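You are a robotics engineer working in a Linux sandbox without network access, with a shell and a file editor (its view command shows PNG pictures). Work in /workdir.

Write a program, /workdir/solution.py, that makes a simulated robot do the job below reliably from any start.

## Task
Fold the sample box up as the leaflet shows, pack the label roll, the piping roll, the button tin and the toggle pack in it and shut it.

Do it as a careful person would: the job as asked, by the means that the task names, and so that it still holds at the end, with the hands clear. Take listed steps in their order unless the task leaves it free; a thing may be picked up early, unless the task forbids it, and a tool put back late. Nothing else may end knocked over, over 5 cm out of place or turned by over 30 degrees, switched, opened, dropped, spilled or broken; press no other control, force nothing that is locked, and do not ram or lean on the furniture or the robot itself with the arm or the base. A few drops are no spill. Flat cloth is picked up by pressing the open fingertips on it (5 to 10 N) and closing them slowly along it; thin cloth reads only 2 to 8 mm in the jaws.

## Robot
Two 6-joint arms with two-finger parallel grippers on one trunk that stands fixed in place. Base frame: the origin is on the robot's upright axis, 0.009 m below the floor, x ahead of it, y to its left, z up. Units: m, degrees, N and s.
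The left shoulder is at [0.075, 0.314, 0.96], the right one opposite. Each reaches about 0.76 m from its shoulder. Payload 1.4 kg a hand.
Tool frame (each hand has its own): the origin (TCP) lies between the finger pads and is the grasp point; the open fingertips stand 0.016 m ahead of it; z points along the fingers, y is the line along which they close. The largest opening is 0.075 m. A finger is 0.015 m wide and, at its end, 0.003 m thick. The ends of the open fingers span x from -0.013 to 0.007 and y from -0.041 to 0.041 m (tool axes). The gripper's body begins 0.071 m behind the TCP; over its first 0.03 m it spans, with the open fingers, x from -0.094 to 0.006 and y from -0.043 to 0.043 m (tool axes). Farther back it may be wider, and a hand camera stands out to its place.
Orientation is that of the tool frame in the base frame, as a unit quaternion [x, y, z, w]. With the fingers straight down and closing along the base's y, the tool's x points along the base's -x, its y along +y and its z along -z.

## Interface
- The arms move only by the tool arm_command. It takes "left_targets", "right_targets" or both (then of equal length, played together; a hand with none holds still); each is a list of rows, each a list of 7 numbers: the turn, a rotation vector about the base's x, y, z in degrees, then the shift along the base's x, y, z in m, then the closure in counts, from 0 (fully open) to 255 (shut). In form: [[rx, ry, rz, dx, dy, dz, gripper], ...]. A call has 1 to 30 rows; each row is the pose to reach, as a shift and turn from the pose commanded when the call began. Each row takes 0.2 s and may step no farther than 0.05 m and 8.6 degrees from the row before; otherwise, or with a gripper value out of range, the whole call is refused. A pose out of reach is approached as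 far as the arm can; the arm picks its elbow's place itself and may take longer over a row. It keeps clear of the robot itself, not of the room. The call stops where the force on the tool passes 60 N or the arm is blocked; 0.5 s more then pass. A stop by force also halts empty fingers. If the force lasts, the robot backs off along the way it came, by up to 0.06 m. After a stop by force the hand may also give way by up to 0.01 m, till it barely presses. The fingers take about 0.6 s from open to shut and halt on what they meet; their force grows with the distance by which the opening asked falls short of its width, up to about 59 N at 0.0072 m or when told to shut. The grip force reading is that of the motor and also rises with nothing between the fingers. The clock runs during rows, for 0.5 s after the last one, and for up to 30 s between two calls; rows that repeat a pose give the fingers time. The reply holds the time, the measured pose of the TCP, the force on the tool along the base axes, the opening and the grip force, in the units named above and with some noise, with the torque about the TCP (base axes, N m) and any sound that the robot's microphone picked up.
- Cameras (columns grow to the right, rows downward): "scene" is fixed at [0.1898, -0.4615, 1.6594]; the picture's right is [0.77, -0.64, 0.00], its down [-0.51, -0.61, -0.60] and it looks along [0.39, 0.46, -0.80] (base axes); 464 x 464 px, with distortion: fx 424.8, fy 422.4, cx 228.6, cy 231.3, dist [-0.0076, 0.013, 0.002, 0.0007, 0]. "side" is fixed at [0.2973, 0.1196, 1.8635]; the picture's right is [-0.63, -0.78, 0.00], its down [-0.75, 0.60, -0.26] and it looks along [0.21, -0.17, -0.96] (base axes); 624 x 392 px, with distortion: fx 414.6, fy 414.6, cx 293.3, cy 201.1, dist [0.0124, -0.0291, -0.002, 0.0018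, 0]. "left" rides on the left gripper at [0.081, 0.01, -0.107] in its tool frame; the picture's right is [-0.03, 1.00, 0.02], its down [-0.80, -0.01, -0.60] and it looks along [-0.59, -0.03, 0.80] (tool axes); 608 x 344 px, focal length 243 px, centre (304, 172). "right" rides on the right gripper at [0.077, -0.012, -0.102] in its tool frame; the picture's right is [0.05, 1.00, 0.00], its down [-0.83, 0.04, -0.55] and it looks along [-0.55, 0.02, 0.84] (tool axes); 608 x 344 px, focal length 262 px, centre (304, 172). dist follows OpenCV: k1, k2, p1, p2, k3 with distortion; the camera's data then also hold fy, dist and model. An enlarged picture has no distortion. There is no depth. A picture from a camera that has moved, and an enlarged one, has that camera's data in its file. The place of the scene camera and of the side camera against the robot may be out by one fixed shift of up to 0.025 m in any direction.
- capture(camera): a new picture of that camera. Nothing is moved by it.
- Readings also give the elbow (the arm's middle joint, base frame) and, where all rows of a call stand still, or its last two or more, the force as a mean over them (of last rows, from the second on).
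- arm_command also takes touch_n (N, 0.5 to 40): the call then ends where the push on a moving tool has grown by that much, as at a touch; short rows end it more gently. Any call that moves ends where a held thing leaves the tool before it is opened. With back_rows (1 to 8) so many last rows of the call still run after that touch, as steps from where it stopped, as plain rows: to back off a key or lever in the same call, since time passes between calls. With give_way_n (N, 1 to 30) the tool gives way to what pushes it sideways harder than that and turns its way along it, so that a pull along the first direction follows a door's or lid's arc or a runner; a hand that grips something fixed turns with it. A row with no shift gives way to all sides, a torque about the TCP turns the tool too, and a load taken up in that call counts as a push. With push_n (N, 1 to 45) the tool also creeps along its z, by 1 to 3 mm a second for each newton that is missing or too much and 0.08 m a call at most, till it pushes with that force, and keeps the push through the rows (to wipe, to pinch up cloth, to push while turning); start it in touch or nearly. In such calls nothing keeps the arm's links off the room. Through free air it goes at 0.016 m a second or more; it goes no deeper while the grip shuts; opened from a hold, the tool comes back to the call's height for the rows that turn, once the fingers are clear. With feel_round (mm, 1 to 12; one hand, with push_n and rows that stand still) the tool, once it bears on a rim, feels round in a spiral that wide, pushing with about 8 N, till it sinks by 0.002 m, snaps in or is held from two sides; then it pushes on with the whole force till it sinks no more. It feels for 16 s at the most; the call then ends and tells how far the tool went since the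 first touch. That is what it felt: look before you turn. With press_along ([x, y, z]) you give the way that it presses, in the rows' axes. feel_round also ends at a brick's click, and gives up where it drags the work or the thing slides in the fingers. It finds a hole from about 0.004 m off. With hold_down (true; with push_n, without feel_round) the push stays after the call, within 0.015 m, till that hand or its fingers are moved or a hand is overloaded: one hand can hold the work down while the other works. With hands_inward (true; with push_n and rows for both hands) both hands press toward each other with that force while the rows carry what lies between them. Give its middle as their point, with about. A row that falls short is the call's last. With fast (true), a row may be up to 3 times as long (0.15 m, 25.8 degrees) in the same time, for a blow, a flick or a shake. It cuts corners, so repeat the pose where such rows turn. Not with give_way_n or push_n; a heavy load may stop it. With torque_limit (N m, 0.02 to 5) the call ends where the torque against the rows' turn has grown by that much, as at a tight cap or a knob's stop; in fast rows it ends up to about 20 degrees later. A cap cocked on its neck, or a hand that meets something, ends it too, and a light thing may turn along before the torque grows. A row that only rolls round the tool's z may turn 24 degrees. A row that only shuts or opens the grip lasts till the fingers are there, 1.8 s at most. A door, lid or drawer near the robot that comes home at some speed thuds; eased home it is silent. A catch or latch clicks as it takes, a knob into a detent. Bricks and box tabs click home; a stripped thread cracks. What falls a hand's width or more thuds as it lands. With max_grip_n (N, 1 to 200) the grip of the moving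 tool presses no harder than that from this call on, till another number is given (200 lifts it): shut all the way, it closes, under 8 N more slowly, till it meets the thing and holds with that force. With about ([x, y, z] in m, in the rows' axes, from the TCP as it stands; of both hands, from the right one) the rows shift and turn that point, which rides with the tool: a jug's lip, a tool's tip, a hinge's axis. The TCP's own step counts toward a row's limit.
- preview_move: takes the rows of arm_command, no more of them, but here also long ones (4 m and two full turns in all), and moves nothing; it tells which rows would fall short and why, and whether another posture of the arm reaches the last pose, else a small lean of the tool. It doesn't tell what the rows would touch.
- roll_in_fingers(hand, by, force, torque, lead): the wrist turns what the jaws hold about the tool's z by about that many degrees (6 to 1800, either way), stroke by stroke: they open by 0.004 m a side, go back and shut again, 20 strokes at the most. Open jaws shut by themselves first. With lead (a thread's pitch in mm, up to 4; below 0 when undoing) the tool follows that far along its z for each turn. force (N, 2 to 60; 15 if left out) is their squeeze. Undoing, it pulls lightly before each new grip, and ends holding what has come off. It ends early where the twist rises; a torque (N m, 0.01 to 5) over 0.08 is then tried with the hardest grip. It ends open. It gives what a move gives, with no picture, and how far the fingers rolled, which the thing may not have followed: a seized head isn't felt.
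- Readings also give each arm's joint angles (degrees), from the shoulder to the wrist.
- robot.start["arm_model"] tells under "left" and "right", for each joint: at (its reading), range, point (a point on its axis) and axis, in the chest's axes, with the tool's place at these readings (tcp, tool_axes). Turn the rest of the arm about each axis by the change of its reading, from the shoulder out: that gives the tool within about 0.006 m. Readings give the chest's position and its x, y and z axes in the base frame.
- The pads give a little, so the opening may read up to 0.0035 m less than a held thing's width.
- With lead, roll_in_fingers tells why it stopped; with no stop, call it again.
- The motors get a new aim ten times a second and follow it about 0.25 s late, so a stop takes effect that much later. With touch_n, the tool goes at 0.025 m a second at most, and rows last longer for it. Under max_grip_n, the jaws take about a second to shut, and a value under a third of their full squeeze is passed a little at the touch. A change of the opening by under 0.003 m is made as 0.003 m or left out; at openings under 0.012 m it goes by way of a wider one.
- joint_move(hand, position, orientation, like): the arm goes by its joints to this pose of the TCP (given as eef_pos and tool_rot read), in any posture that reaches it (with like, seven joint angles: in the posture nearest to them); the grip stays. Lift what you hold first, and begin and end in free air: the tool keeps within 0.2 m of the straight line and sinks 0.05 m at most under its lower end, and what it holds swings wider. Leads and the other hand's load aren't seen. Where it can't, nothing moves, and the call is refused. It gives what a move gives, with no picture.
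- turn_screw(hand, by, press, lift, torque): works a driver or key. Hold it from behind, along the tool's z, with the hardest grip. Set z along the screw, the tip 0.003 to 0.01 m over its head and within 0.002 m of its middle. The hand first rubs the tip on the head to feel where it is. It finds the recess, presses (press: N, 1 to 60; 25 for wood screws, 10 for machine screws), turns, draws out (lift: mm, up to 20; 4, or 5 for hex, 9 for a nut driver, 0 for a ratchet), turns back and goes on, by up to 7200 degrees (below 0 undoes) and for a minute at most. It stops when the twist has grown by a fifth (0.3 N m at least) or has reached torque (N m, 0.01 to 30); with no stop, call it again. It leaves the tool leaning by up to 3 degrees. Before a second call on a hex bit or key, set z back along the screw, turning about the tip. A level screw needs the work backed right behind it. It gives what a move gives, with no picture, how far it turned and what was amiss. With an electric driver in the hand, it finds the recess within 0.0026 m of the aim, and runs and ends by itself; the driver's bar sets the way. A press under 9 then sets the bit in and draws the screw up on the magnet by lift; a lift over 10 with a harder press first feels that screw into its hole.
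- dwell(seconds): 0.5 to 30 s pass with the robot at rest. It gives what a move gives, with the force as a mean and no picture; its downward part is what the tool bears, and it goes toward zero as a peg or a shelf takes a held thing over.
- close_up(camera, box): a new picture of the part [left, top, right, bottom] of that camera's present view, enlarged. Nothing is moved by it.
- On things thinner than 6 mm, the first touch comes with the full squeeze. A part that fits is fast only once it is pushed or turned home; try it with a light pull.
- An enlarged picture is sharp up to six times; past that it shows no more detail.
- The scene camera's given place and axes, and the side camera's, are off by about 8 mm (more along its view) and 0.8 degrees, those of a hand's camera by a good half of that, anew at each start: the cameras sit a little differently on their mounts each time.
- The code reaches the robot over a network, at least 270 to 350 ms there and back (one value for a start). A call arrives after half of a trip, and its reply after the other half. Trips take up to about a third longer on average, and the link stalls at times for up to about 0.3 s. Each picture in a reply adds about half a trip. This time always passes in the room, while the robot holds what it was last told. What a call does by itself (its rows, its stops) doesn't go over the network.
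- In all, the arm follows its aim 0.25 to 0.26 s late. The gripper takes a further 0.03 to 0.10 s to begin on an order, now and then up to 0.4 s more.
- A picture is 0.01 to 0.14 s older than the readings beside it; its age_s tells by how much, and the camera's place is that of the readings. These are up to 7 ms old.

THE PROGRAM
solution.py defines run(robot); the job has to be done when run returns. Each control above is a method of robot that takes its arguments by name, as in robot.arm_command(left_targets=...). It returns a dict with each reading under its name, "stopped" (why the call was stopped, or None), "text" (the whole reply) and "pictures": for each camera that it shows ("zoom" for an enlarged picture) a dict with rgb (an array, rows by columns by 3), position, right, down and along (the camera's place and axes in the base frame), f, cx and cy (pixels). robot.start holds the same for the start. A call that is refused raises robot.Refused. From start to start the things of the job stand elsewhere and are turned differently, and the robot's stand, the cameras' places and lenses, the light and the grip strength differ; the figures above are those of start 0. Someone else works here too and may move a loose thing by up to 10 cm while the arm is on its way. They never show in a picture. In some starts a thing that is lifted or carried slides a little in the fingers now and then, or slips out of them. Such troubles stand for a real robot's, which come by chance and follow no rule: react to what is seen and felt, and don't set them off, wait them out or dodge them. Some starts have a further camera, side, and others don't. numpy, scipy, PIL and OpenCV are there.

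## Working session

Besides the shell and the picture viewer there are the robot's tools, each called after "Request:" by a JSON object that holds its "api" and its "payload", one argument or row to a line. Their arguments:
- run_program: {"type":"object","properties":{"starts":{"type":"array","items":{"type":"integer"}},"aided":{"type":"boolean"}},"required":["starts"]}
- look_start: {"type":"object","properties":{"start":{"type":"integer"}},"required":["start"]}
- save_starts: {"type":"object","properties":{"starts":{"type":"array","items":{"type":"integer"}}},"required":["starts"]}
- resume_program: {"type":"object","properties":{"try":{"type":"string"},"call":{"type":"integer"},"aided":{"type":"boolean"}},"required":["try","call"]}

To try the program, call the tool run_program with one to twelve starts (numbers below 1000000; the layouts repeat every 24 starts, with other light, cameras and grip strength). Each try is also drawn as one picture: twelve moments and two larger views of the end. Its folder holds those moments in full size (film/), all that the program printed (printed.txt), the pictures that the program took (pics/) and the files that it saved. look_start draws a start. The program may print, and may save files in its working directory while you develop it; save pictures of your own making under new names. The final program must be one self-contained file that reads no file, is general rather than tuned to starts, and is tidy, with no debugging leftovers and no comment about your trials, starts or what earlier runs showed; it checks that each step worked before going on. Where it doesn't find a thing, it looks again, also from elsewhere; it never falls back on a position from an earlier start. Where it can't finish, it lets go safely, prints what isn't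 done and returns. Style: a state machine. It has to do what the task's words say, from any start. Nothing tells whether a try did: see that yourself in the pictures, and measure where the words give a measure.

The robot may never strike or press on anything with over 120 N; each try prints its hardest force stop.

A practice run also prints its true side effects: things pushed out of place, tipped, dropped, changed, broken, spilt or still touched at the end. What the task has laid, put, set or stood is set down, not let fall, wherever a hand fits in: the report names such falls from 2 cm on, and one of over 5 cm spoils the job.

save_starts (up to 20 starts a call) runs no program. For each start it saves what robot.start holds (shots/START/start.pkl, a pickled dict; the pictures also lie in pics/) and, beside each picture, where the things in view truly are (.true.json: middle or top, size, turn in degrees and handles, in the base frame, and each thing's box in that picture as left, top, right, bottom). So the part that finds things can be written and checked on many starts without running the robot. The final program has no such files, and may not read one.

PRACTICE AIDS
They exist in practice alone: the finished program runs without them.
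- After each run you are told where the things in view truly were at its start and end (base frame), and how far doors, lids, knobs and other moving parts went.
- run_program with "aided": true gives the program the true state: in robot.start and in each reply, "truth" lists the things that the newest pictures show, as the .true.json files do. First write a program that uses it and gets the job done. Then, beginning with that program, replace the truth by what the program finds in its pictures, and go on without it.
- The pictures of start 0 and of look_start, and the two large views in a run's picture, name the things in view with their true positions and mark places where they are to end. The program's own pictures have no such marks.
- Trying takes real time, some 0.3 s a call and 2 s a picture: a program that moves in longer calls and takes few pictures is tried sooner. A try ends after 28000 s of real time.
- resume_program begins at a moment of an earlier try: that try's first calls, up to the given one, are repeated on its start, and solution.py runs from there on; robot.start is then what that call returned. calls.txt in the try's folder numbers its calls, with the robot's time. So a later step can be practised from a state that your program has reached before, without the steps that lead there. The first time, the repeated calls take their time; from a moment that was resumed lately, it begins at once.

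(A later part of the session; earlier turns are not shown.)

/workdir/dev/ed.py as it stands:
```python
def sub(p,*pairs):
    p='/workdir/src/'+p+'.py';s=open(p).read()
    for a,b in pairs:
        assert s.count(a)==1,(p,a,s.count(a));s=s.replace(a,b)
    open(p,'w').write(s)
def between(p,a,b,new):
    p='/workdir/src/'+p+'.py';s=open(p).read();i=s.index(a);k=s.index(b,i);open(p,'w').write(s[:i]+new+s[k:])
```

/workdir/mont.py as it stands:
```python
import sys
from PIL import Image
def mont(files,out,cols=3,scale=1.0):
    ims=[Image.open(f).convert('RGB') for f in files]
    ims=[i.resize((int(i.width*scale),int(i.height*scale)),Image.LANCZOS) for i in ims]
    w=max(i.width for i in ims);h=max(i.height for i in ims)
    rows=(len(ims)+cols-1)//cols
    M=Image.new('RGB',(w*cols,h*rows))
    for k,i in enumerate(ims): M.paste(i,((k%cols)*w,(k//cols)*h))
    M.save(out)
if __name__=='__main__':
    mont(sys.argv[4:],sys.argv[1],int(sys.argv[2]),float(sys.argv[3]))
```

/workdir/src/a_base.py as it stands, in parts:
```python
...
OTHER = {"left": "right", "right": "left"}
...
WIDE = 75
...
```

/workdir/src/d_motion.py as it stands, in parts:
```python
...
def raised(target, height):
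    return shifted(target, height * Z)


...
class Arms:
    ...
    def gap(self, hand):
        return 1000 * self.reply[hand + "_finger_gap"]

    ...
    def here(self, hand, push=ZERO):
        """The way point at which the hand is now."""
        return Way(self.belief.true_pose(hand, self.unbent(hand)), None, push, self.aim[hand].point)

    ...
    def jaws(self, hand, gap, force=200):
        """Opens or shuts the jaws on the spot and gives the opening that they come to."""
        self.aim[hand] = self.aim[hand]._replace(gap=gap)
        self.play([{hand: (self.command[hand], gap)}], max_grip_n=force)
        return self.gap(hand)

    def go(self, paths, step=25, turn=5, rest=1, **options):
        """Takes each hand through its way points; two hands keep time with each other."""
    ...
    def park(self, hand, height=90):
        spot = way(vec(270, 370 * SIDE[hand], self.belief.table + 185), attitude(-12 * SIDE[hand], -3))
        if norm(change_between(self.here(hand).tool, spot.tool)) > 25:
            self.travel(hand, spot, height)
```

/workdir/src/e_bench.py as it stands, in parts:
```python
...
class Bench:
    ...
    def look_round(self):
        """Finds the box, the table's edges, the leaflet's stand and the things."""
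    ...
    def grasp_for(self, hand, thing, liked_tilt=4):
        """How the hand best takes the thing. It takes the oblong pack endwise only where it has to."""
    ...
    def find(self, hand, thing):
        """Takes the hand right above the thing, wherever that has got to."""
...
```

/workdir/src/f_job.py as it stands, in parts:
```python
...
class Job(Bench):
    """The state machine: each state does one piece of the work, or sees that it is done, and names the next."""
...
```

```bash
cd /workdir && for d in runs/127_*; do echo "== $d"; grep -n "nip" $d/log.txt | sed 's/.*nip:\([0-9]*\) [lr]\[[^]]*\] /\1:/; s/ |.*heard/ HEARD/; s/ |.*//; s/F\[ *0 *0 */F/' | tr '\n' ' ' | cut -c1-1500; echo; done; for d in runs/128_* runs/129_*; do echo "== $d"; head -c 2500 $d/printed.txt; done; sed -n '/def nip/,/raise Trouble/p' runs/127_start48/solution.py;  sed -n '/^def exp/,/^CFG/p' $(ls -d runs/128_* | head -1)/solution.py | cut -c1-240; sed -n '/^def exp/,/^CFG/p' $(ls -d runs/129_* | head -1)/solution.py | cut -c1-240
```

```text
== runs/127_start25
5:g52/0 6:g52/0 F-25] 7:g42/12 F-25] 8:g36/6 8:g36/7 9:g36/7 

== runs/127_start32
5:g54/0 6:g54/0 F-25] 7:g52/9 F-25] 8:g42/10 8:g42/10 9:g42/9 

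== runs/127_start35
5:g54/0 6:g54/0 F-25] 7:g52/8 F-25] 8:g41/5 8:g36/7 HEARD: crack 9:g36/7 

== runs/127_start48
5:g52/0 6:g52/0 F-25] 7:g51/12 F-25] 8:g40/6 8:g34/6 HEARD: crack 9:g34/7 

== runs/127_start55

== runs/128_start25
7 (2.3) 37.6/9 37.6/9 37.6/9 37.6/9 37.6/9 37.6/10 37.6/9 | 37.6/10 37.6/9
1 (2.2) 38.4/4 38.4/4 38.4/3 38.4/4 38.4/3 38.4/4 38.4/4 | 38.4/3 38.4/4
5 (2.9) 34.0/20! 32.4/6 32.4/6 32.4/6 32.4/6 32.4/6 32.4/6 | 32.4/6 32.4/6
7 (2.8) 32.4/6 32.4/6 32.4/6 32.4/6 32.4/6 32.4/6 32.4/6 | 32.4/6 32.4/6
1 (3.1) 31.6/4 32.0/5 32.0/6 32.0/5 32.0/5 32.0/5 32.0/5 | 32.0/5 32.0/5
5 (2.6) 31.6/6 31.6/6 31.6/6 31.6/6 31.6/5 31.6/6 31.6/5 | 31.6/5 31.6/5
7 (2.8) 31.2/9 31.2/9 31.2/10 31.2/10 31.2/9 31.2/9 31.2/9 | 31.2/9 31.2/10
1 (2.9) 32.0/3 32.0/3 32.0/4 32.0/4 32.0/3 32.0/3 32.0/4 | 32.0/4 32.0/3
5 (2.4) 32.0/4 32.0/4 32.0/5 32.0/4 32.0/5 32.0/5 32.0/5 | 32.0/5 32.0/5
7 (3.2) 30.8/6 30.8/6 30.8/6 30.8/6 30.8/6 30.8/6 30.8/7 | 30.8/6 30.8/6
1 (3.3) 30.4/5 30.4/4 30.4/4 30.4/4 30.4/5 30.4/4 30.4/4 | 30.4/4 30.4/4
5 (3.5) 30.0/5 30.0/5 30.0/6 30.0/5 30.0/5 30.0/5 30.0/6 | 30.0/6 30.0/6
10 (2.7) 29.6/9 29.6/9 29.6/9 29.6/10 29.6/10 29.6/10 29.6/10 | 29.6/9 29.6/10
10 (2.9) 30.0/7 30.0/7 30.0/7 30.0/8 30.0/7 30.0/8 30.0/7 | 30.0/7 30.0/7
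3 (2.8) 30.4/2 30.4/2 30.4/2 30.4/2 30.4/2 30.4/2 30.4/2 | 30.4/3 30.4/2
3 (2.9) 29.2/20 29.6/5 29.6/5 29.6/5 29.6/5 29.6/5 29.6/5 | 29.6/6 29.6/5
3 (2.6) 29.2/21 29.2/5 29.2/5 29.2/5 29.2/6 29.2/6 29.2/6 | 29.2/6 29.2/6
== runs/129_start25
== runs/129_start35
== runs/129_start48
    def nip(self, hand, grasp):
        """Shuts the jaws on a frail carton, braked by the table, for a soft first touch. Tells whether they hold it."""
        arms = self.arms
        braking = [raised(grasp, -5)._replace(push=-press * Z) for press in np.linspace(BRAKE, 0, 56)]
        braking = [target for target in braking[:-1] if self.ease(hand, target) > 0] + braking[-1:]
        arms.jaws(hand, 53, LIGHT_GRIP)
        arms.go({hand: [braking[-1], braking[0]]}, step=6)
        arms.jaws(hand, 0, BRAKED_GRIP)
        arms.go({hand: braking})
        return EMPTY < arms.jaws(hand, 0, LIGHT_GRIP) < 49

    def check_grip(self, hand, thing):
        if self.arms.gap(hand) < EMPTY:
            place = apply(self.belief.true_pose(hand, self.arms.stopped_at[hand]), TIP)[:2]
            self.things[thing] = self.things[thing]._replace(place=place)
            raise Trouble(f"the {thing} slipped out of the fingers")
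def exp(job):
    arms=job.arms
    h='left' if job.things['toggle pack'].place[1]>0 else 'right'
    job.find(h,'toggle pack');grasp=job.grasp_for(h,'toggle pack')[0]._replace(gap=None)
    arms.go({h:[raised(grasp,28),raised(grasp,3)]},step=10);arms.heard=''
    def S():
        s='%.1f/%.0f'%(arms.gap(h),arms.squeeze(h))+'!'*('crack' in arms.heard);arms.heard='';return s
    for i,lim in enumerate((7,1,5,7,1,5,7,1,5,7,1,5,10,10,3,3,3)):
        arms.jaws(h,55+i%4);t=D.clock;arms.jaws(h,0,lim);out=['(%.1f)'%(D.clock-t),S()]
        for k in range(6): arms.wait(.5);out.append(S())
        out.append('|')
        for k in range(2): arms.go({h:[raised(grasp,z) for z in(20,3)]},step=3);out.append(S())
        print(lim,*out)
Job.exp=exp
CFG=dict(resume='123_start25/state26',ticks=1,state='exp')
def exp(job):
    arms=job.arms
    h='left' if job.things['toggle pack'].place[1]>0 else 'right'
    def S():
        s='%.1f/%.0f'%(arms.gap(h),arms.squeeze(h))+'!'*('crack' in arms.heard);arms.heard='';return s
    for i in range(18):
        if i%3==0:
            job.find(h,'toggle pack');grasp=job.grasp_for(h,'toggle pack')[0]._replace(gap=None)
            arms.go({h:[raised(grasp,28),raised(grasp,3)]},step=10)
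        low=raised(grasp,-5);P=lambda f:low._replace(push=-f*Z)
        arms.jaws(h,53,7);arms.go({h:[low,P(22)]},step=6);arms.jaws(h,0,14);out=[S()]
        arms.wait(1);out.append(S())
        arms.jaws(h,0,4);out.append(S())
        arms.go({h:[P(11)]});out.append(S())
        arms.go({h:[low,raised(low,8),raised(low,2)]},step=4);out.append(S())
        arms.jaws(h,56);arms.go({h:[raised(grasp,3+30*(i%3==2))]},step=6)
        print('##',*out,file=D.log)
Job.exp=exp
_s=Job.survey
Job.survey=lambda self:_s(self) and 'exp'
CFG=dict(ticks=2)
```

```bash
cd /workdir && for d in runs/129_*; do echo "== $d"; grep '^##' $d/log.txt | cut -c4- | tr '\n' '|'; echo; done; grep -h '^##' runs/122_*/log.txt | cut -c1-900
```

```text
== runs/129_start25
52.0/12 52.0/12 46.4/13 41.6/5 38.4/8|51.2/11 51.2/12 46.4/10 36.4/21 32.4/6!|51.2/12 51.2/12 47.6/12 42.4/5 32.4/4|51.6/12 51.6/12 46.0/12 40.8/5 31.2/7|51.2/12 51.2/12 46.0/13 40.8/5 31.2/7|51.2/12 51.2/12 47.6/12 41.2/3 31.6/3|51.6/11 51.6/11 46.0/12 40.8/4 31.2/5|51.2/12 51.2/12 46.4/11 34.0/3 31.2/8|51.2/12 51.2/12 47.2/12 42.0/5 30.8/4|52.0/12 52.0/13 46.4/13 41.2/5 31.2/2|52.0/12 52.0/12 46.4/11 41.2/5 31.2/3|50.8/12 50.8/11 45.2/12 40.0/4 30.4/7|51.6/12 51.6/12 46.4/13 40.4/5 30.8/5|49.2/12 49.2/12 45.2/12 40.4/5 30.8/6|50.4/11 50.4/11 45.2/12 39.6/4 30.4/7|51.2/11 51.2/11 48.0/12 42.4/6 30.8/6|50.8/12 50.8/12 45.2/12 30.8/7 30.8/6|50.4/12 50.4/12 44.8/12 40.0/5 30.4/7|
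== runs/129_start35
41.0/10 41.0/9 40.6/3 40.6/4 40.6/4|47.0/9 47.0/9 44.2/7 41.0/4 41.0/4|40.6/12 40.6/12 40.3/4 40.6/5 40.6/5|41.3/9 41.3/9 40.3/6 40.6/7 40.6/6|47.4/9 47.4/8 44.8/7 44.2/3 40.6/5|47.0/9 47.0/9 43.8/4 43.5/4 40.3/7|41.0/12 41.0/12 40.3/6 40.3/7 40.3/7|40.6/9 40.6/10 40.0/6 40.0/7 40.0/6|40.6/11 40.6/11 39.7/2 40.3/4 40.3/5|40.6/10 40.6/11 40.0/6 40.0/6 40.0/6|48.6/8 48.6/8 48.6/8 43.2/2 40.0/6|40.6/9 40.6/8 40.6/9 40.0/6 40.0/6|40.6/10 40.6/9 40.0/2 40.3/4 40.3/4|40.0/13 40.0/12 39.7/3 40.0/5 40.0/6|45.8/9 45.8/9 41.0/8 38.4/5 38.4/5|41.3/9 41.0/9 38.1/5 38.1/6 38.4/6|38.4/12 38.4/13 38.1/4 38.4/6 38.4/5|48.6/10 48.6/9 45.8/7 45.4/3 38.4/4|
== runs/129_start48
53.0/11 53.0/11 46.4/10 40.8/4 33.6/6!|50.4/10 50.4/11 46.2/11 40.4/3 33.8/3|49.0/10 49.0/11 42.4/10 36.8/4 33.6/8|51.2/10 51.2/10 48.6/9 37.4/2 33.8/4|50.6/10 50.6/10 43.8/11 36.8/4 33.6/7|50.4/11 50.4/11 46.0/11 40.4/4 33.8/4|51.6/11 51.6/11 44.8/10 39.0/4 32.8/6|50.4/10 50.4/11 43.8/10 33.2/6 32.8/5|50.8/11 50.8/11 44.2/11 38.6/4 32.0/6|52.6/10 52.6/10 48.2/11 42.4/4 32.0/7|50.8/11 50.8/11 44.2/10 38.6/5 32.0/6|50.4/10 50.4/10 44.0/11 40.8/4 31.6/5|51.4/10 51.4/10 44.6/11 32.2/3 31.6/6|50.8/9 50.8/9 44.4/10 40.8/3 31.6/6|51.2/11 51.2/10 44.4/10 35.2/4 31.6/5|51.0/10 51.0/10 46.6/10 41.0/5 31.6/5|50.2/11 50.2/10 46.0/11 36.4/4 31.0/6|50.8/11 50.8/11 47.8/6 43.6/3 31.2/5|
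## 3:39.6/6.4/6.7 6:39.6/6.2/6.3 8:39.6/6.3/5.7 10:39.6/6.4/7.0 12:39.3/9.2/9.2 14:38.9/15.0/15.3 16:38.9/15.1/15.0 18:38.9/14.7/15.1 20:38.1/17.8/17.7 22:38.1/17.7/17.6 24:37.1/19.8/20.2 26:35.0/23.0/23.1! heard: crack
```

```bash
cd /workdir; sed -n 505,528p runs/142_start5023/calls.txt; grep -n "pick" runs/147_start25/log.txt | cut -c1-120 | head -20; grep -n "pick" runs/147_start5023/log.txt | cut -c1-120 | head -8; sed -n 27,62p runs/147_start25/calls.txt | tr '\n' ';'
```

```text
505 1475.8 s capture
506 1483.1 s arm_command
507 1486.0 s arm_command
508 1490.1 s arm_command
509 1490.4 s capture
510 1495.3 s arm_command
511 1499.2 s arm_command
512 1499.5 s capture
513 1507.0 s arm_command
514 1508.2 s arm_command
515 1511.7 s arm_command
516 1513.4 s arm_command
517 1514.5 s arm_command
518 1518.7 s arm_command
519 1522.8 s arm_command
520 1523.1 s capture
521 1526.9 s arm_command
522 1531.9 s arm_command
523 1534.0 s arm_command
524 1536.1 s arm_command
525 1538.3 s arm_command
526 1538.7 s capture
527 1543.5 s arm_command
528 1546.4 s arm_command
37:29 pick:6 l[ 170 -113    7] g75/0 | 
38:30 pick:7 l[ 171 -112    5] g75/0 | 
39:31 pick:8 l[ 171 -112    2] g37/6 | 
40:32 pick:10 l[ 171 -111    4] g37/6 | 
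41:33 pick:11 l[ 171 -111    4] g37/7 | 
48:40 pick:6 l[ 172 -111    7] g74/0 | 
49:41 pick:7 l[ 173 -112    6] g74/0 | 
50:42 pick:8 l[ 173 -111    4] g36/9 | 
51:43 pick:10 l[ 174 -109    5] g36/9 | 
52:44 pick:11 l[ 174 -109    5] g36/10 | 
59:51 pick:6 l[ 169 -112    6] g75/0 | 
60:52 pick:7 l[ 171 -114    5] g75/0 | 
61:53 pick:8 l[ 170 -113    5] g36/19 | 
62:54 pick:10 l[ 171 -112    6] g33/7 |  heard: crack
63:55 pick:11 l[ 171 -112    6] g33/7 | 
68:60 pick:3 | 
71:63 pick:6 r[-119  353    6] g75/0 | 
72:64 pick:7 r[-118  353    5] g75/0 | 
73:65 pick:8 r[-118  353    5] g51/14 | 
74:66 pick:10 r[-119  353    7] g51/14 | 
36:29 pick:6 l[252 -87   6] g75/0 | 
37:30 pick:7 l[249 -87   6] g75/0 | 
38:31 pick:8 l[249 -87   5] g36/14 | 
39:32 pick:10 l[249 -86   6] g37/8 | 
40:33 pick:11 l[248 -85   6] g37/8 | 
47:40 pick:6 l[251 -85   6] g75/0 | 
48:41 pick:7 l[250 -84   5] g75/0 | 
49:42 pick:8 l[251 -87   5] g37/10 | 
27 104.3 s arm_command;28 104.7 s capture;29 112.3 s arm_command;30 113.6 s arm_command;31 117.6 s arm_command;32 118.8 s arm_command;33 119.8 s arm_command;34 122.8 s arm_command;35 124.9 s arm_command;36 126.1 s arm_command;37 128.2 s arm_command;38 131.1 s arm_command;39 131.4 s capture;40 139.2 s arm_command;41 140.4 s arm_command;42 144.2 s arm_command;43 145.6 s arm_command;44 146.6 s arm_command;45 149.7 s arm_command;46 151.7 s arm_command;47 153.0 s arm_command;48 155.0 s arm_command;49 157.9 s arm_command;50 158.2 s capture;51 166.0 s arm_command;52 167.3 s arm_command;53 170.8 s arm_command;54 172.6 s arm_command;55 173.6 s arm_command;56 176.7 s arm_command;57 178.8 s arm_command;58 180.0 s arm_command;59 182.1 s arm_command;60 186.4 s arm_command;61 189.4 s arm_command;62 189.7 s capture;
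```

```bash
cd /workdir && cat > src/z_exp.py <<'E'
def exp(self):
    self.look_round()
    a,t=self.arms,'toggle pack';h='left' if self.things[t].place[1]>0 else 'right'
    def S():
        s='%.1f/%.0f'%(a.gap(h),a.reply[h+'_finger_force'])+'!'*('crack' in a.heard);a.heard='';return s
    a.park(OTHER[h])
    for i in range(14):
        if i%5==0:
            self.find(h,t);g=self.grasp_for(h,t).target;a.go({h:[raised(g,28),raised(g,3)]},step=10)
        o=[]
        for P in(14,10,6,0):
            a.jaws(h,WIDE)
            a.go({h:[raised(g,1),raised(g,-5)._replace(push=-P*Z)]})
            w=a.jaws(h,0,8.5);o+=['%d:'%P+S()]
            if w<46: break
        a.go({h:[raised(a.here(h),8)]});o+=[S()]
        a.jaws(h,56);print(*o,end=' | ')
        if '!' in ''.join(o)+S(): return
Job.exp=exp
E
./build "ticks=1,state='exp'"
```

```text
(no output)
```

Request:
{"api": "run_program", "payload": {
  "starts": [25,48,5023],
  "aided": true
}}

```text
start 25: the program ran to its end; ended at 583 s after 203 calls; force stops 0; side effects: none; picture: runs/148_start25/film.png
truly, at the start (base frame, m): sample box middle [0.499, 0.02, 0.744], turned 130.0 degrees; label roll middle [0.508, -0.382, 0.753]; sample box inside top [0.498, 0.019, 0.746], turned 130.0 degrees; piping roll middle [0.294, 0.119, 0.752]; button tin middle [0.308, -0.298, 0.753], turned -124.0 degrees; toggle pack middle [0.474, 0.224, 0.753], turned 146.0 degrees; sample box lid flap middle [0.292, -0.154, 0.744], turned to 0.0 degrees (shut 90.0, open 0.0); sample box lid middle [0.358, -0.099, 0.744], turned to 0.0 degrees (shut 90.0, open 0.0); sample box right back ear middle [0.356, 0.043, 0.744], turned to 0.0 degrees (shut 90.0, open 0.0); sample box right lid wing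 middle [0.291, -0.025, 0.744], turned to 0.0 degrees (shut 90.0, open 0.0); sample box right side middle [0.428, 0.104, 0.744], turned to 0.0 degrees (shut 90.0, open 0.0); sample box left lid wing middle [0.42, -0.177, 0.744], turned to 0.0 degrees (shut 90.0, open 0.0); sample box back wall middle [0.427, -0.041, 0.744], turned to -0.0 degrees (shut 90.0, open 0.0); sample box left back ear middle [0.498, -0.125, 0.744], turned to 0.0 degrees (shut 90.0, open 0.0); sample box right front ear middle [0.503, 0.167, 0.744], turned to -0.0 degrees (shut 90.0, open 0.0); sample box front wall middle [0.572, 0.082, 0.744], turned to -0.0 degrees (shut 90.0, open 0.0)
truly, at the end (base frame, m): sample box middle [0.499, 0.02, 0.744], turned 130.0 degrees; label roll middle [0.508, -0.382, 0.753]; sample box inside top [0.498, 0.019, 0.746], turned 130.0 degrees; piping roll middle [0.294, 0.119, 0.752]; button tin middle [0.308, -0.298, 0.753], turned -124.0 degrees; toggle pack middle [0.481, 0.218, 0.754], turned 144.0 degrees; sample box lid flap middle [0.292, -0.154, 0.744], turned to 0.0 degrees (shut 90.0, open 0.0); sample box left lid wing middle [0.42, -0.177, 0.744], turned to 0.0 degrees (shut 90.0, open 0.0); sample box lid middle [0.358, -0.099, 0.744], turned to 0.0 degrees (shut 90.0, open 0.0); sample box right front ear middle [0.503, 0.167, 0.744], turned to 0.0 degrees (shut 90.0, open 0.0); sample box right side middle [0.428, 0.104, 0.744], turned to -0.0 degrees (shut 90.0, open 0.0); sample box left back ear middle [0.498, -0.125, 0.744], turned to -0.0 degrees (shut 90.0, open 0.0); sample box right back ear middle [0.356, 0.043, 0.744], turned to 0.0 degrees (shut 90.0, open 0.0); sample box right lid wing middle [0.291, -0.025, 0.744], turned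 to -0.0 degrees (shut 90.0, open 0.0); sample box back wall middle [0.427, -0.041, 0.744], turned to -0.0 degrees (shut 90.0, open 0.0); leaflet middle [0.698, -0.455, 0.875], turned -91.0 degrees
truly, parts that move: sample box lid flap turns from 90 (shut) to 0 (open) degrees: 0 at the start, 0 to 0 on the way, 0 at the end; sample box lid turns from 90 (shut) to 0 (open) degrees: 0 at the start, 0 to 0 on the way, 0 at the end; sample box right back ear turns from 90 (shut) to 0 (open) degrees: 0 at the start, 0 to 0 on the way, 0 at the end; sample box right lid wing turns from 90 (shut) to 0 (open) degrees: 0 at the start, 0 to 0 on the way, -0 at the end; sample box right side turns from 90 (shut) to 0 (open) degrees: 0 at the start, 0 to 0 on the way, -0 at the end; sample box left lid wing turns from 90 (shut) to 0 (open) degrees: 0 at the start, 0 to 0 on the way, 0 at the end; sample box back wall turns from 90 (shut) to 0 (open) degrees: -0 at the start, -0 to -0 on the way, -0 at the end; sample box left back ear turns from 90 (shut) to 0 (open) degrees: 0 at the start, 0 to 0 on the way, -0 at the end
14:73.2/8 10:72.8/6 6:38.8/7 38.4/6 | 14:73.2/8 10:72.8/6 6:38.4/8 38.4/8 | 14:73.6/9 10:72.8/6 6:39.2/11 38.4/6 | 14:73.2/8 10:72.8/6 6:38.4/10 38.4/10 | 14:73.2/8 10:72.8/6 6:55.2/6 0:38.4/7 38.4/7 | 14:73.6/8 10:72.8/6 6:44.8/6 38.4/8 | 14:73.2/8 10:72.8/6 6:38.4/12 37.6/9 | 14:73.2/8 10:73.2/6 6:38.4/8 38.0/6 | 14:73.2/8 10:72.8/6 6:49.6/5 0:37.6/8 37.6/8 | 14:73.2/9 10:72.8/5 6:38.4/6 37.6/6 | 14:73.2/8 10:70.4/6 6:48.8/5 0:37.6/8 37.6/8 | 14:72.8/8 10:72.8/6 6:37.6/9 37.6/8 | 14:72.8/8 10:72.8/6 6:43.6/5 37.6/7 | 14:72.8/8 10:72.8/6 6:37.6/9 37.6/8 |

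start 48: the program ran to its end; ended at 238 s after 78 calls; force stops 0; side effects: trim toggles broken; picture: runs/148_start48/film.png
truly, at the start (base frame, m): sample box middle [0.462, 0.105, 0.75], turned -63.0 degrees; label roll middle [0.498, -0.111, 0.759]; sample box inside top [0.464, 0.106, 0.752], turned -63.0 degrees; piping roll middle [0.482, -0.208, 0.759]; button tin middle [0.45, 0.304, 0.759], turned 62.0 degrees; toggle pack middle [0.584, 0.346, 0.76], turned -33.0 degrees; sample box left front ear middle [0.326, 0.159, 0.75], turned to -0.0 degrees (shut 90.0, open 0.0); sample box left side middle [0.413, 0.203, 0.75], turned to 0.0 degrees (shut 90.0, open 0.0); sample box left back ear middle [0.497, 0.246, 0.75], turned to 0.0 degrees (shut 90.0, open 0.0); sample box front wall middle [0.377, 0.062, 0.75], turned to -0.0 degrees (shut 90.0, open 0.0); sample box wall top middle [0.353, 0.05, 0.75], turned to -0.0 degrees (shut 90.0, open 0.0); sample box inner wall middle [0.33, 0.038, 0.75], turned to -0.0 degrees (shut 90.0, open 0.0); sample box back wall middle [0.547, 0.148, 0.75], turned to -0.0 degrees (shut 90.0, open 0.0); sample box left lid wing middle [0.586, 0.279, 0.75], turned to 0.0 degrees (shut 90.0, open 0.0); sample box right front ear middle [0.425, -0.037, 0.75], turned to -0.0 degrees (shut 90.0, open 0.0); sample box right side middle [0.512, 0.006, 0.75], turned to 0.0 degrees (shut 90.0, open 0.0)
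truly, at the end (base frame, m): sample box middle [0.462, 0.105, 0.75], turned -63.0 degrees; label roll middle [0.498, -0.111, 0.759]; sample box inside top [0.464, 0.106, 0.752], turned -63.0 degrees; piping roll middle [0.482, -0.208, 0.759]; button tin middle [0.45, 0.304, 0.759], turned 62.0 degrees; toggle pack middle [0.58, 0.345, 0.76], turned -31.0 degrees; sample box left front ear middle [0.326, 0.159, 0.75], turned to -0.0 degrees (shut 90.0, open 0.0); sample box left side middle [0.413, 0.203, 0.75], turned to 0.0 degrees (shut 90.0, open 0.0); sample box left back ear middle [0.497, 0.246, 0.75], turned to 0.0 degrees (shut 90.0, open 0.0); sample box front wall middle [0.377, 0.062, 0.75], turned to -0.0 degrees (shut 90.0, open 0.0); sample box left lid wing middle [0.586, 0.279, 0.75], turned to 0.0 degrees (shut 90.0, open 0.0); sample box wall top middle [0.353, 0.05, 0.75], turned to -0.0 degrees (shut 90.0, open 0.0); sample box inner wall middle [0.33, 0.038, 0.75], turned to -0.0 degrees (shut 90.0, open 0.0); sample box back wall middle [0.547, 0.148, 0.75], turned to -0.0 degrees (shut 90.0, open 0.0); sample box right front ear middle [0.425, -0.037, 0.75], turned to -0.0 degrees (shut 90.0, open 0.0); sample box lid middle [0.628, 0.188, 0.75], turned to -0.0 degrees (shut 90.0, open 0.0)
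truly, parts that move: sample box left front ear turns from 90 (shut) to 0 (open) degrees: -0 at the start, -0 to -0 on the way, -0 at the end; sample box left side turns from 90 (shut) to 0 (open) degrees: 0 at the start, 0 to 0 on the way, 0 at the end; sample box left back ear turns from 90 (shut) to 0 (open) degrees: 0 at the start, 0 to 0 on the way, 0 at the end; sample box front wall turns from 90 (shut) to 0 (open) degrees: -0 at the start, -0 to -0 on the way, -0 at the end; sample box wall top turns from 90 (shut) to 0 (open) degrees: -0 at the start, -0 to -0 on the way, -0 at the end; sample box inner wall turns from 90 (shut) to 0 (open) degrees: -0 at the start, -0 to -0 on the way, -0 at the end; sample box back wall turns from 90 (shut) to 0 (open) degrees: -0 at the start, -0 to -0 on the way, -0 at the end; sample box left lid wing turns from 90 (shut) to 0 (open) degrees: 0 at the start, 0 to 0 on the way, 0 at the end
14:73.0/8 10:64.2/6 6:39.8/7 39.6/5 | 14:72.4/6 10:70.2/5 6:39.4/12 39.2/10 | 14:72.6/5 10:72.8/6 6:39.8/6 39.6/5 | 14:72.8/8 10:70.4/6 6:39.8/6 36.0/4! |

start 5023: the program ran to its end; ended at 584 s after 208 calls; force stops 0; side effects: trim toggles broken; picture: runs/148_start5023/film.png
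truly, at the start (base frame, m): sample box middle [0.438, 0.131, 0.735], turned 104.0 degrees; label roll middle [0.278, -0.112, 0.743]; sample box inside top [0.436, 0.131, 0.736], turned 104.0 degrees; piping roll middle [0.493, -0.031, 0.743]; button tin middle [0.231, 0.362, 0.743], turned 156.0 degrees; toggle pack middle [0.462, 0.396, 0.743], turned -172.0 degrees; sample box left lid wing middle [0.279, -0.011, 0.735], turned to 0.0 degrees (shut 90.0, open 0.0); sample box lid middle [0.258, 0.087, 0.735], turned to -0.0 degrees (shut 90.0, open 0.0); sample box left back ear middle [0.372, 0.002, 0.735], turned to 0.0 degrees (shut 90.0, open 0.0); sample box lid flap middle [0.175, 0.066, 0.735], turned to -0.0 degrees (shut 90.0, open 0.0); sample box right back ear middle [0.319, 0.215, 0.735], turned to 0.0 degrees (shut 90.0, open 0.0); sample box back wall middle [0.345, 0.108, 0.735], turned to -0.0 degrees (shut 90.0, open 0.0); sample box right lid wing middle [0.231, 0.183, 0.735], turned to 0.0 degrees (shut 90.0, open 0.0); sample box right side middle [0.411, 0.238, 0.735], turned to 0.0 degrees (shut 90.0, open 0.0); sample box left side middle [0.464, 0.024, 0.735], turned to 0.0 degrees (shut 90.0, open 0.0); sample box right front ear middle [0.506, 0.262, 0.735], turned to -0.0 degrees (shut 90.0, open 0.0)
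truly, at the end (base frame, m): sample box middle [0.438, 0.131, 0.735], turned 104.0 degrees; label roll middle [0.278, -0.112, 0.743]; sample box inside top [0.436, 0.131, 0.736], turned 104.0 degrees; piping roll middle [0.493, -0.031, 0.743]; button tin middle [0.231, 0.362, 0.743], turned 156.0 degrees; toggle pack middle [0.453, 0.39, 0.743], turned -171.0 degrees; sample box right back ear middle [0.319, 0.215, 0.735], turned to 0.0 degrees (shut 90.0, open 0.0); sample box right lid wing middle [0.231, 0.183, 0.735], turned to 0.0 degrees (shut 90.0, open 0.0); sample box right side middle [0.411, 0.238, 0.735], turned to 0.0 degrees (shut 90.0, open 0.0); sample box right front ear middle [0.506, 0.262, 0.735], turned to -0.0 degrees (shut 90.0, open 0.0); sample box back wall middle [0.345, 0.108, 0.735], turned to -0.0 degrees (shut 90.0, open 0.0); sample box lid middle [0.258, 0.087, 0.735], turned to -0.0 degrees (shut 90.0, open 0.0); sample box lid flap middle [0.175, 0.066, 0.735], turned to -0.0 degrees (shut 90.0, open 0.0); sample box front wall middle [0.53, 0.154, 0.735], turned to -0.0 degrees (shut 90.0, open 0.0); sample box wall top middle [0.556, 0.161, 0.735], turned to -0.0 degrees (shut 90.0, open 0.0); sample box left lid wing middle [0.279, -0.011, 0.735], turned to 0.0 degrees (shut 90.0, open 0.0)
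truly, parts that move: sample box left lid wing turns from 90 (shut) to 0 (open) degrees: 0 at the start, 0 to 0 on the way, 0 at the end; sample box lid turns from 90 (shut) to 0 (open) degrees: -0 at the start, -0 to -0 on the way, -0 at the end; sample box left back ear turns from 90 (shut) to 0 (open) degrees: 0 at the start, 0 to 0 on the way, 0 at the end; sample box lid flap turns from 90 (shut) to 0 (open) degrees: -0 at the start, -0 to -0 on the way, -0 at the end; sample box right back ear turns from 90 (shut) to 0 (open) degrees: 0 at the start, 0 to 0 on the way, 0 at the end; sample box back wall turns from 90 (shut) to 0 (open) degrees: -0 at the start, -0 to -0 on the way, -0 at the end; sample box right lid wing turns from 90 (shut) to 0 (open) degrees: 0 at the start, 0 to 0 on the way, 0 at the end; sample box right side turns from 90 (shut) to 0 (open) degrees: 0 at the start, 0 to 0 on the way, 0 at the end
14:70.2/10 10:73.1/8 6:64.2/5 0:39.1/11 39.1/11 | 14:73.6/10 10:70.8/8 6:54.7/5 0:39.1/11 39.1/11 | 14:73.1/9 10:72.9/7 6:55.9/6 0:39.1/10 39.1/10 | 14:73.6/10 10:73.1/8 6:64.2/5 0:39.6/5 39.6/5 | 14:72.9/10 10:68.1/8 6:69.7/5 0:39.3/9 39.3/10 | 14:73.6/10 10:73.1/8 6:72.9/6 0:39.1/11 39.1/10 | 14:73.6/11 10:73.1/7 6:69.7/5 0:39.6/7 39.3/6 | 14:73.6/10 10:73.1/7 6:70.6/6 0:38.9/12 38.9/13 | 14:72.9/7 10:70.6/8 6:59.1/5 0:38.6/12 38.6/12 | 14:73.1/10 10:70.4/6 6:64.4/5 0:38.6/12 38.6/11 | 14:72.7/6 10:72.9/7 6:72.9/6 0:38.6/12 38.6/12 | 14:73.4/10 10:70.4/7 6:65.1/5 0:35.9/4! 36.1/7 |
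```

```bash
cd /workdir && python3 - <<'E'
import sys; sys.path[:0]=['dev']
from ed import sub
sub('e_bench',('-1 if "roll" in thing else 1.5','-1 if "roll" in thing else 2'))
E
: > src/z_exp.py; ./build final; cp solution.py dev/final_v6a.py; ls runs/142_start5039/pics | awk -F_ '$1>=480 && $1<=600' | tr '\n' ' '; cd runs/142_start5039/pics; python3 /workdir/mont.py /tmp/m.png 2 1 568_left.png 571_left.png 573_left.png 575_left.png
```

```text
480_right.json 480_right.png 481_left.json 481_left.png 484_right.json 484_right.png 488_left.json 488_left.png 507_right.json 507_right.png 508_left.json 508_left.png 511_right.json 511_right.png 517_right.json 517_right.png 520_left.json 520_left.png 537_left.json 537_left.png 540_right.json 540_right.png 543_left.json 543_left.png 545_left.json 545_left.png 561_left.json 561_left.png 564_right.json 564_right.png 568_left.json 568_left.png 571_left.json 571_left.png 573_left.json 573_left.png 575_left.json 575_left.png 578_right.json 578_right.png 580_right.json 580_right.png 582_right.json 582_right.png 587_left.json 587_left.png 590_right.json 590_right.png 593_left.json 593_left.png 596_left.json 596_left.png 598_left.json 598_left.png 600_left.json 600_left.png 
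```

View /tmp/m.png

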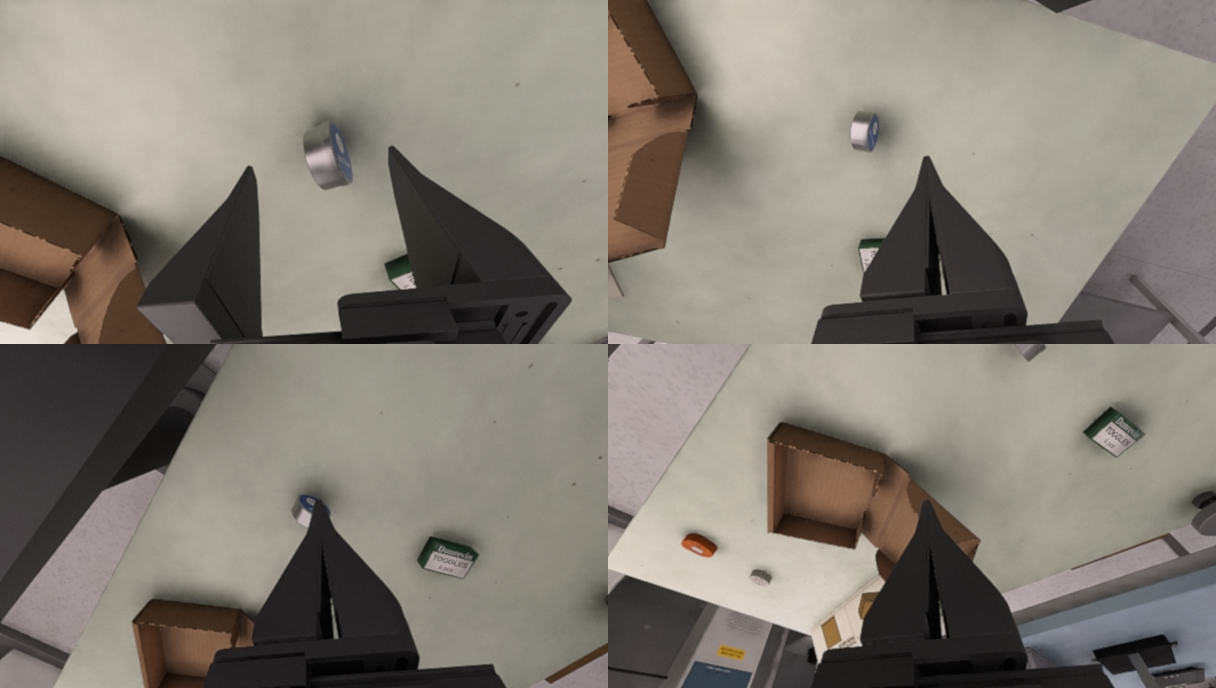

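```bash
cd /workdir && grep -n "GRIPS\|else 2" solution.py && cat src/z_exp.py | wc -c && sed -n 1,110p src/b_box.py | grep -n "class View" ; grep -n "class View" -A32 src/*.py | cut -d- -f3- | head -45
```

```text
984:GRIPS = dict(zip(THINGS, (7, 7, 14, 8.2)))  # how hard each thing is squeezed
1356:        arms.go({hand: [raised(grasp.target, -1 if "roll" in thing else 2)]})
1357:        arms.jaws(hand, 0, GRIPS[thing])
1360:            if EMPTY < arms.jaws(hand, 0, GRIPS[thing]) < (66 if grasp.endwise else 57):
0
82:class View:
src/b_box.py:82:class View:
    """A picture of a hand camera, with the pose that the arm read when it was taken."""

    def __init__(self, hand, picture, tool):
        self.hand, self.tool = hand, tool
        self.rgb = picture["rgb"].astype(np.float32)
        self.focal, self.centre = picture["f"], vec(picture["cx"], picture["cy"]) - 0.5
        self.size = vec(*self.rgb.shape[1::-1])
        left, _, right = np.linalg.svd(np.c_[picture["right"], picture["down"], picture["along"]])
        self.mount = inv(tool) @ pose(1000 * vec(*picture["position"]), left @ right)
        smooth = cv2.GaussianBlur(self.rgb, (0, 0), 0.8) + 4
        like_table = np.log(cv2.blur(smooth, (9, 9))) @ vec(-1.3, 2.2, -0.4)
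        white = np.median(smooth[like_table >= np.percentile(like_table, 82)], axis=0)
        self.colour = smooth / white
        self.warmth = (self.rgb / white) @ vec(1, -0.5, -0.5)
        self.card = (np.log(self.colour) @ vec(2, -1, -1) > 0.28) & (self.colour[..., 0] > 0.25)
        self.dark = ~self.card & (self.colour[..., 1] < 0.5)

    def pixels(self, points):
        """The pixels of points that are given in the camera's frame."""
        return self.centre + self.focal * points[..., :2] / np.maximum(points[..., 2:], 10)

    def shows(self, pixels, border=2):
        return ((pixels >= border) & (pixels <= self.size - 1 - border)).all(-1)


def sample(image, pixels, order=1):
    return map_coordinates(image, [pixels[..., 1], pixels[..., 0]], order=order, mode="nearest")


def silhouette(view, poses, shrink=1):
    """The mask that the panels, posed in the camera's frame, cover in the picture."""
    mask = np.zeros(view.card[::shrink, ::shrink].shape, np.uint8)
```

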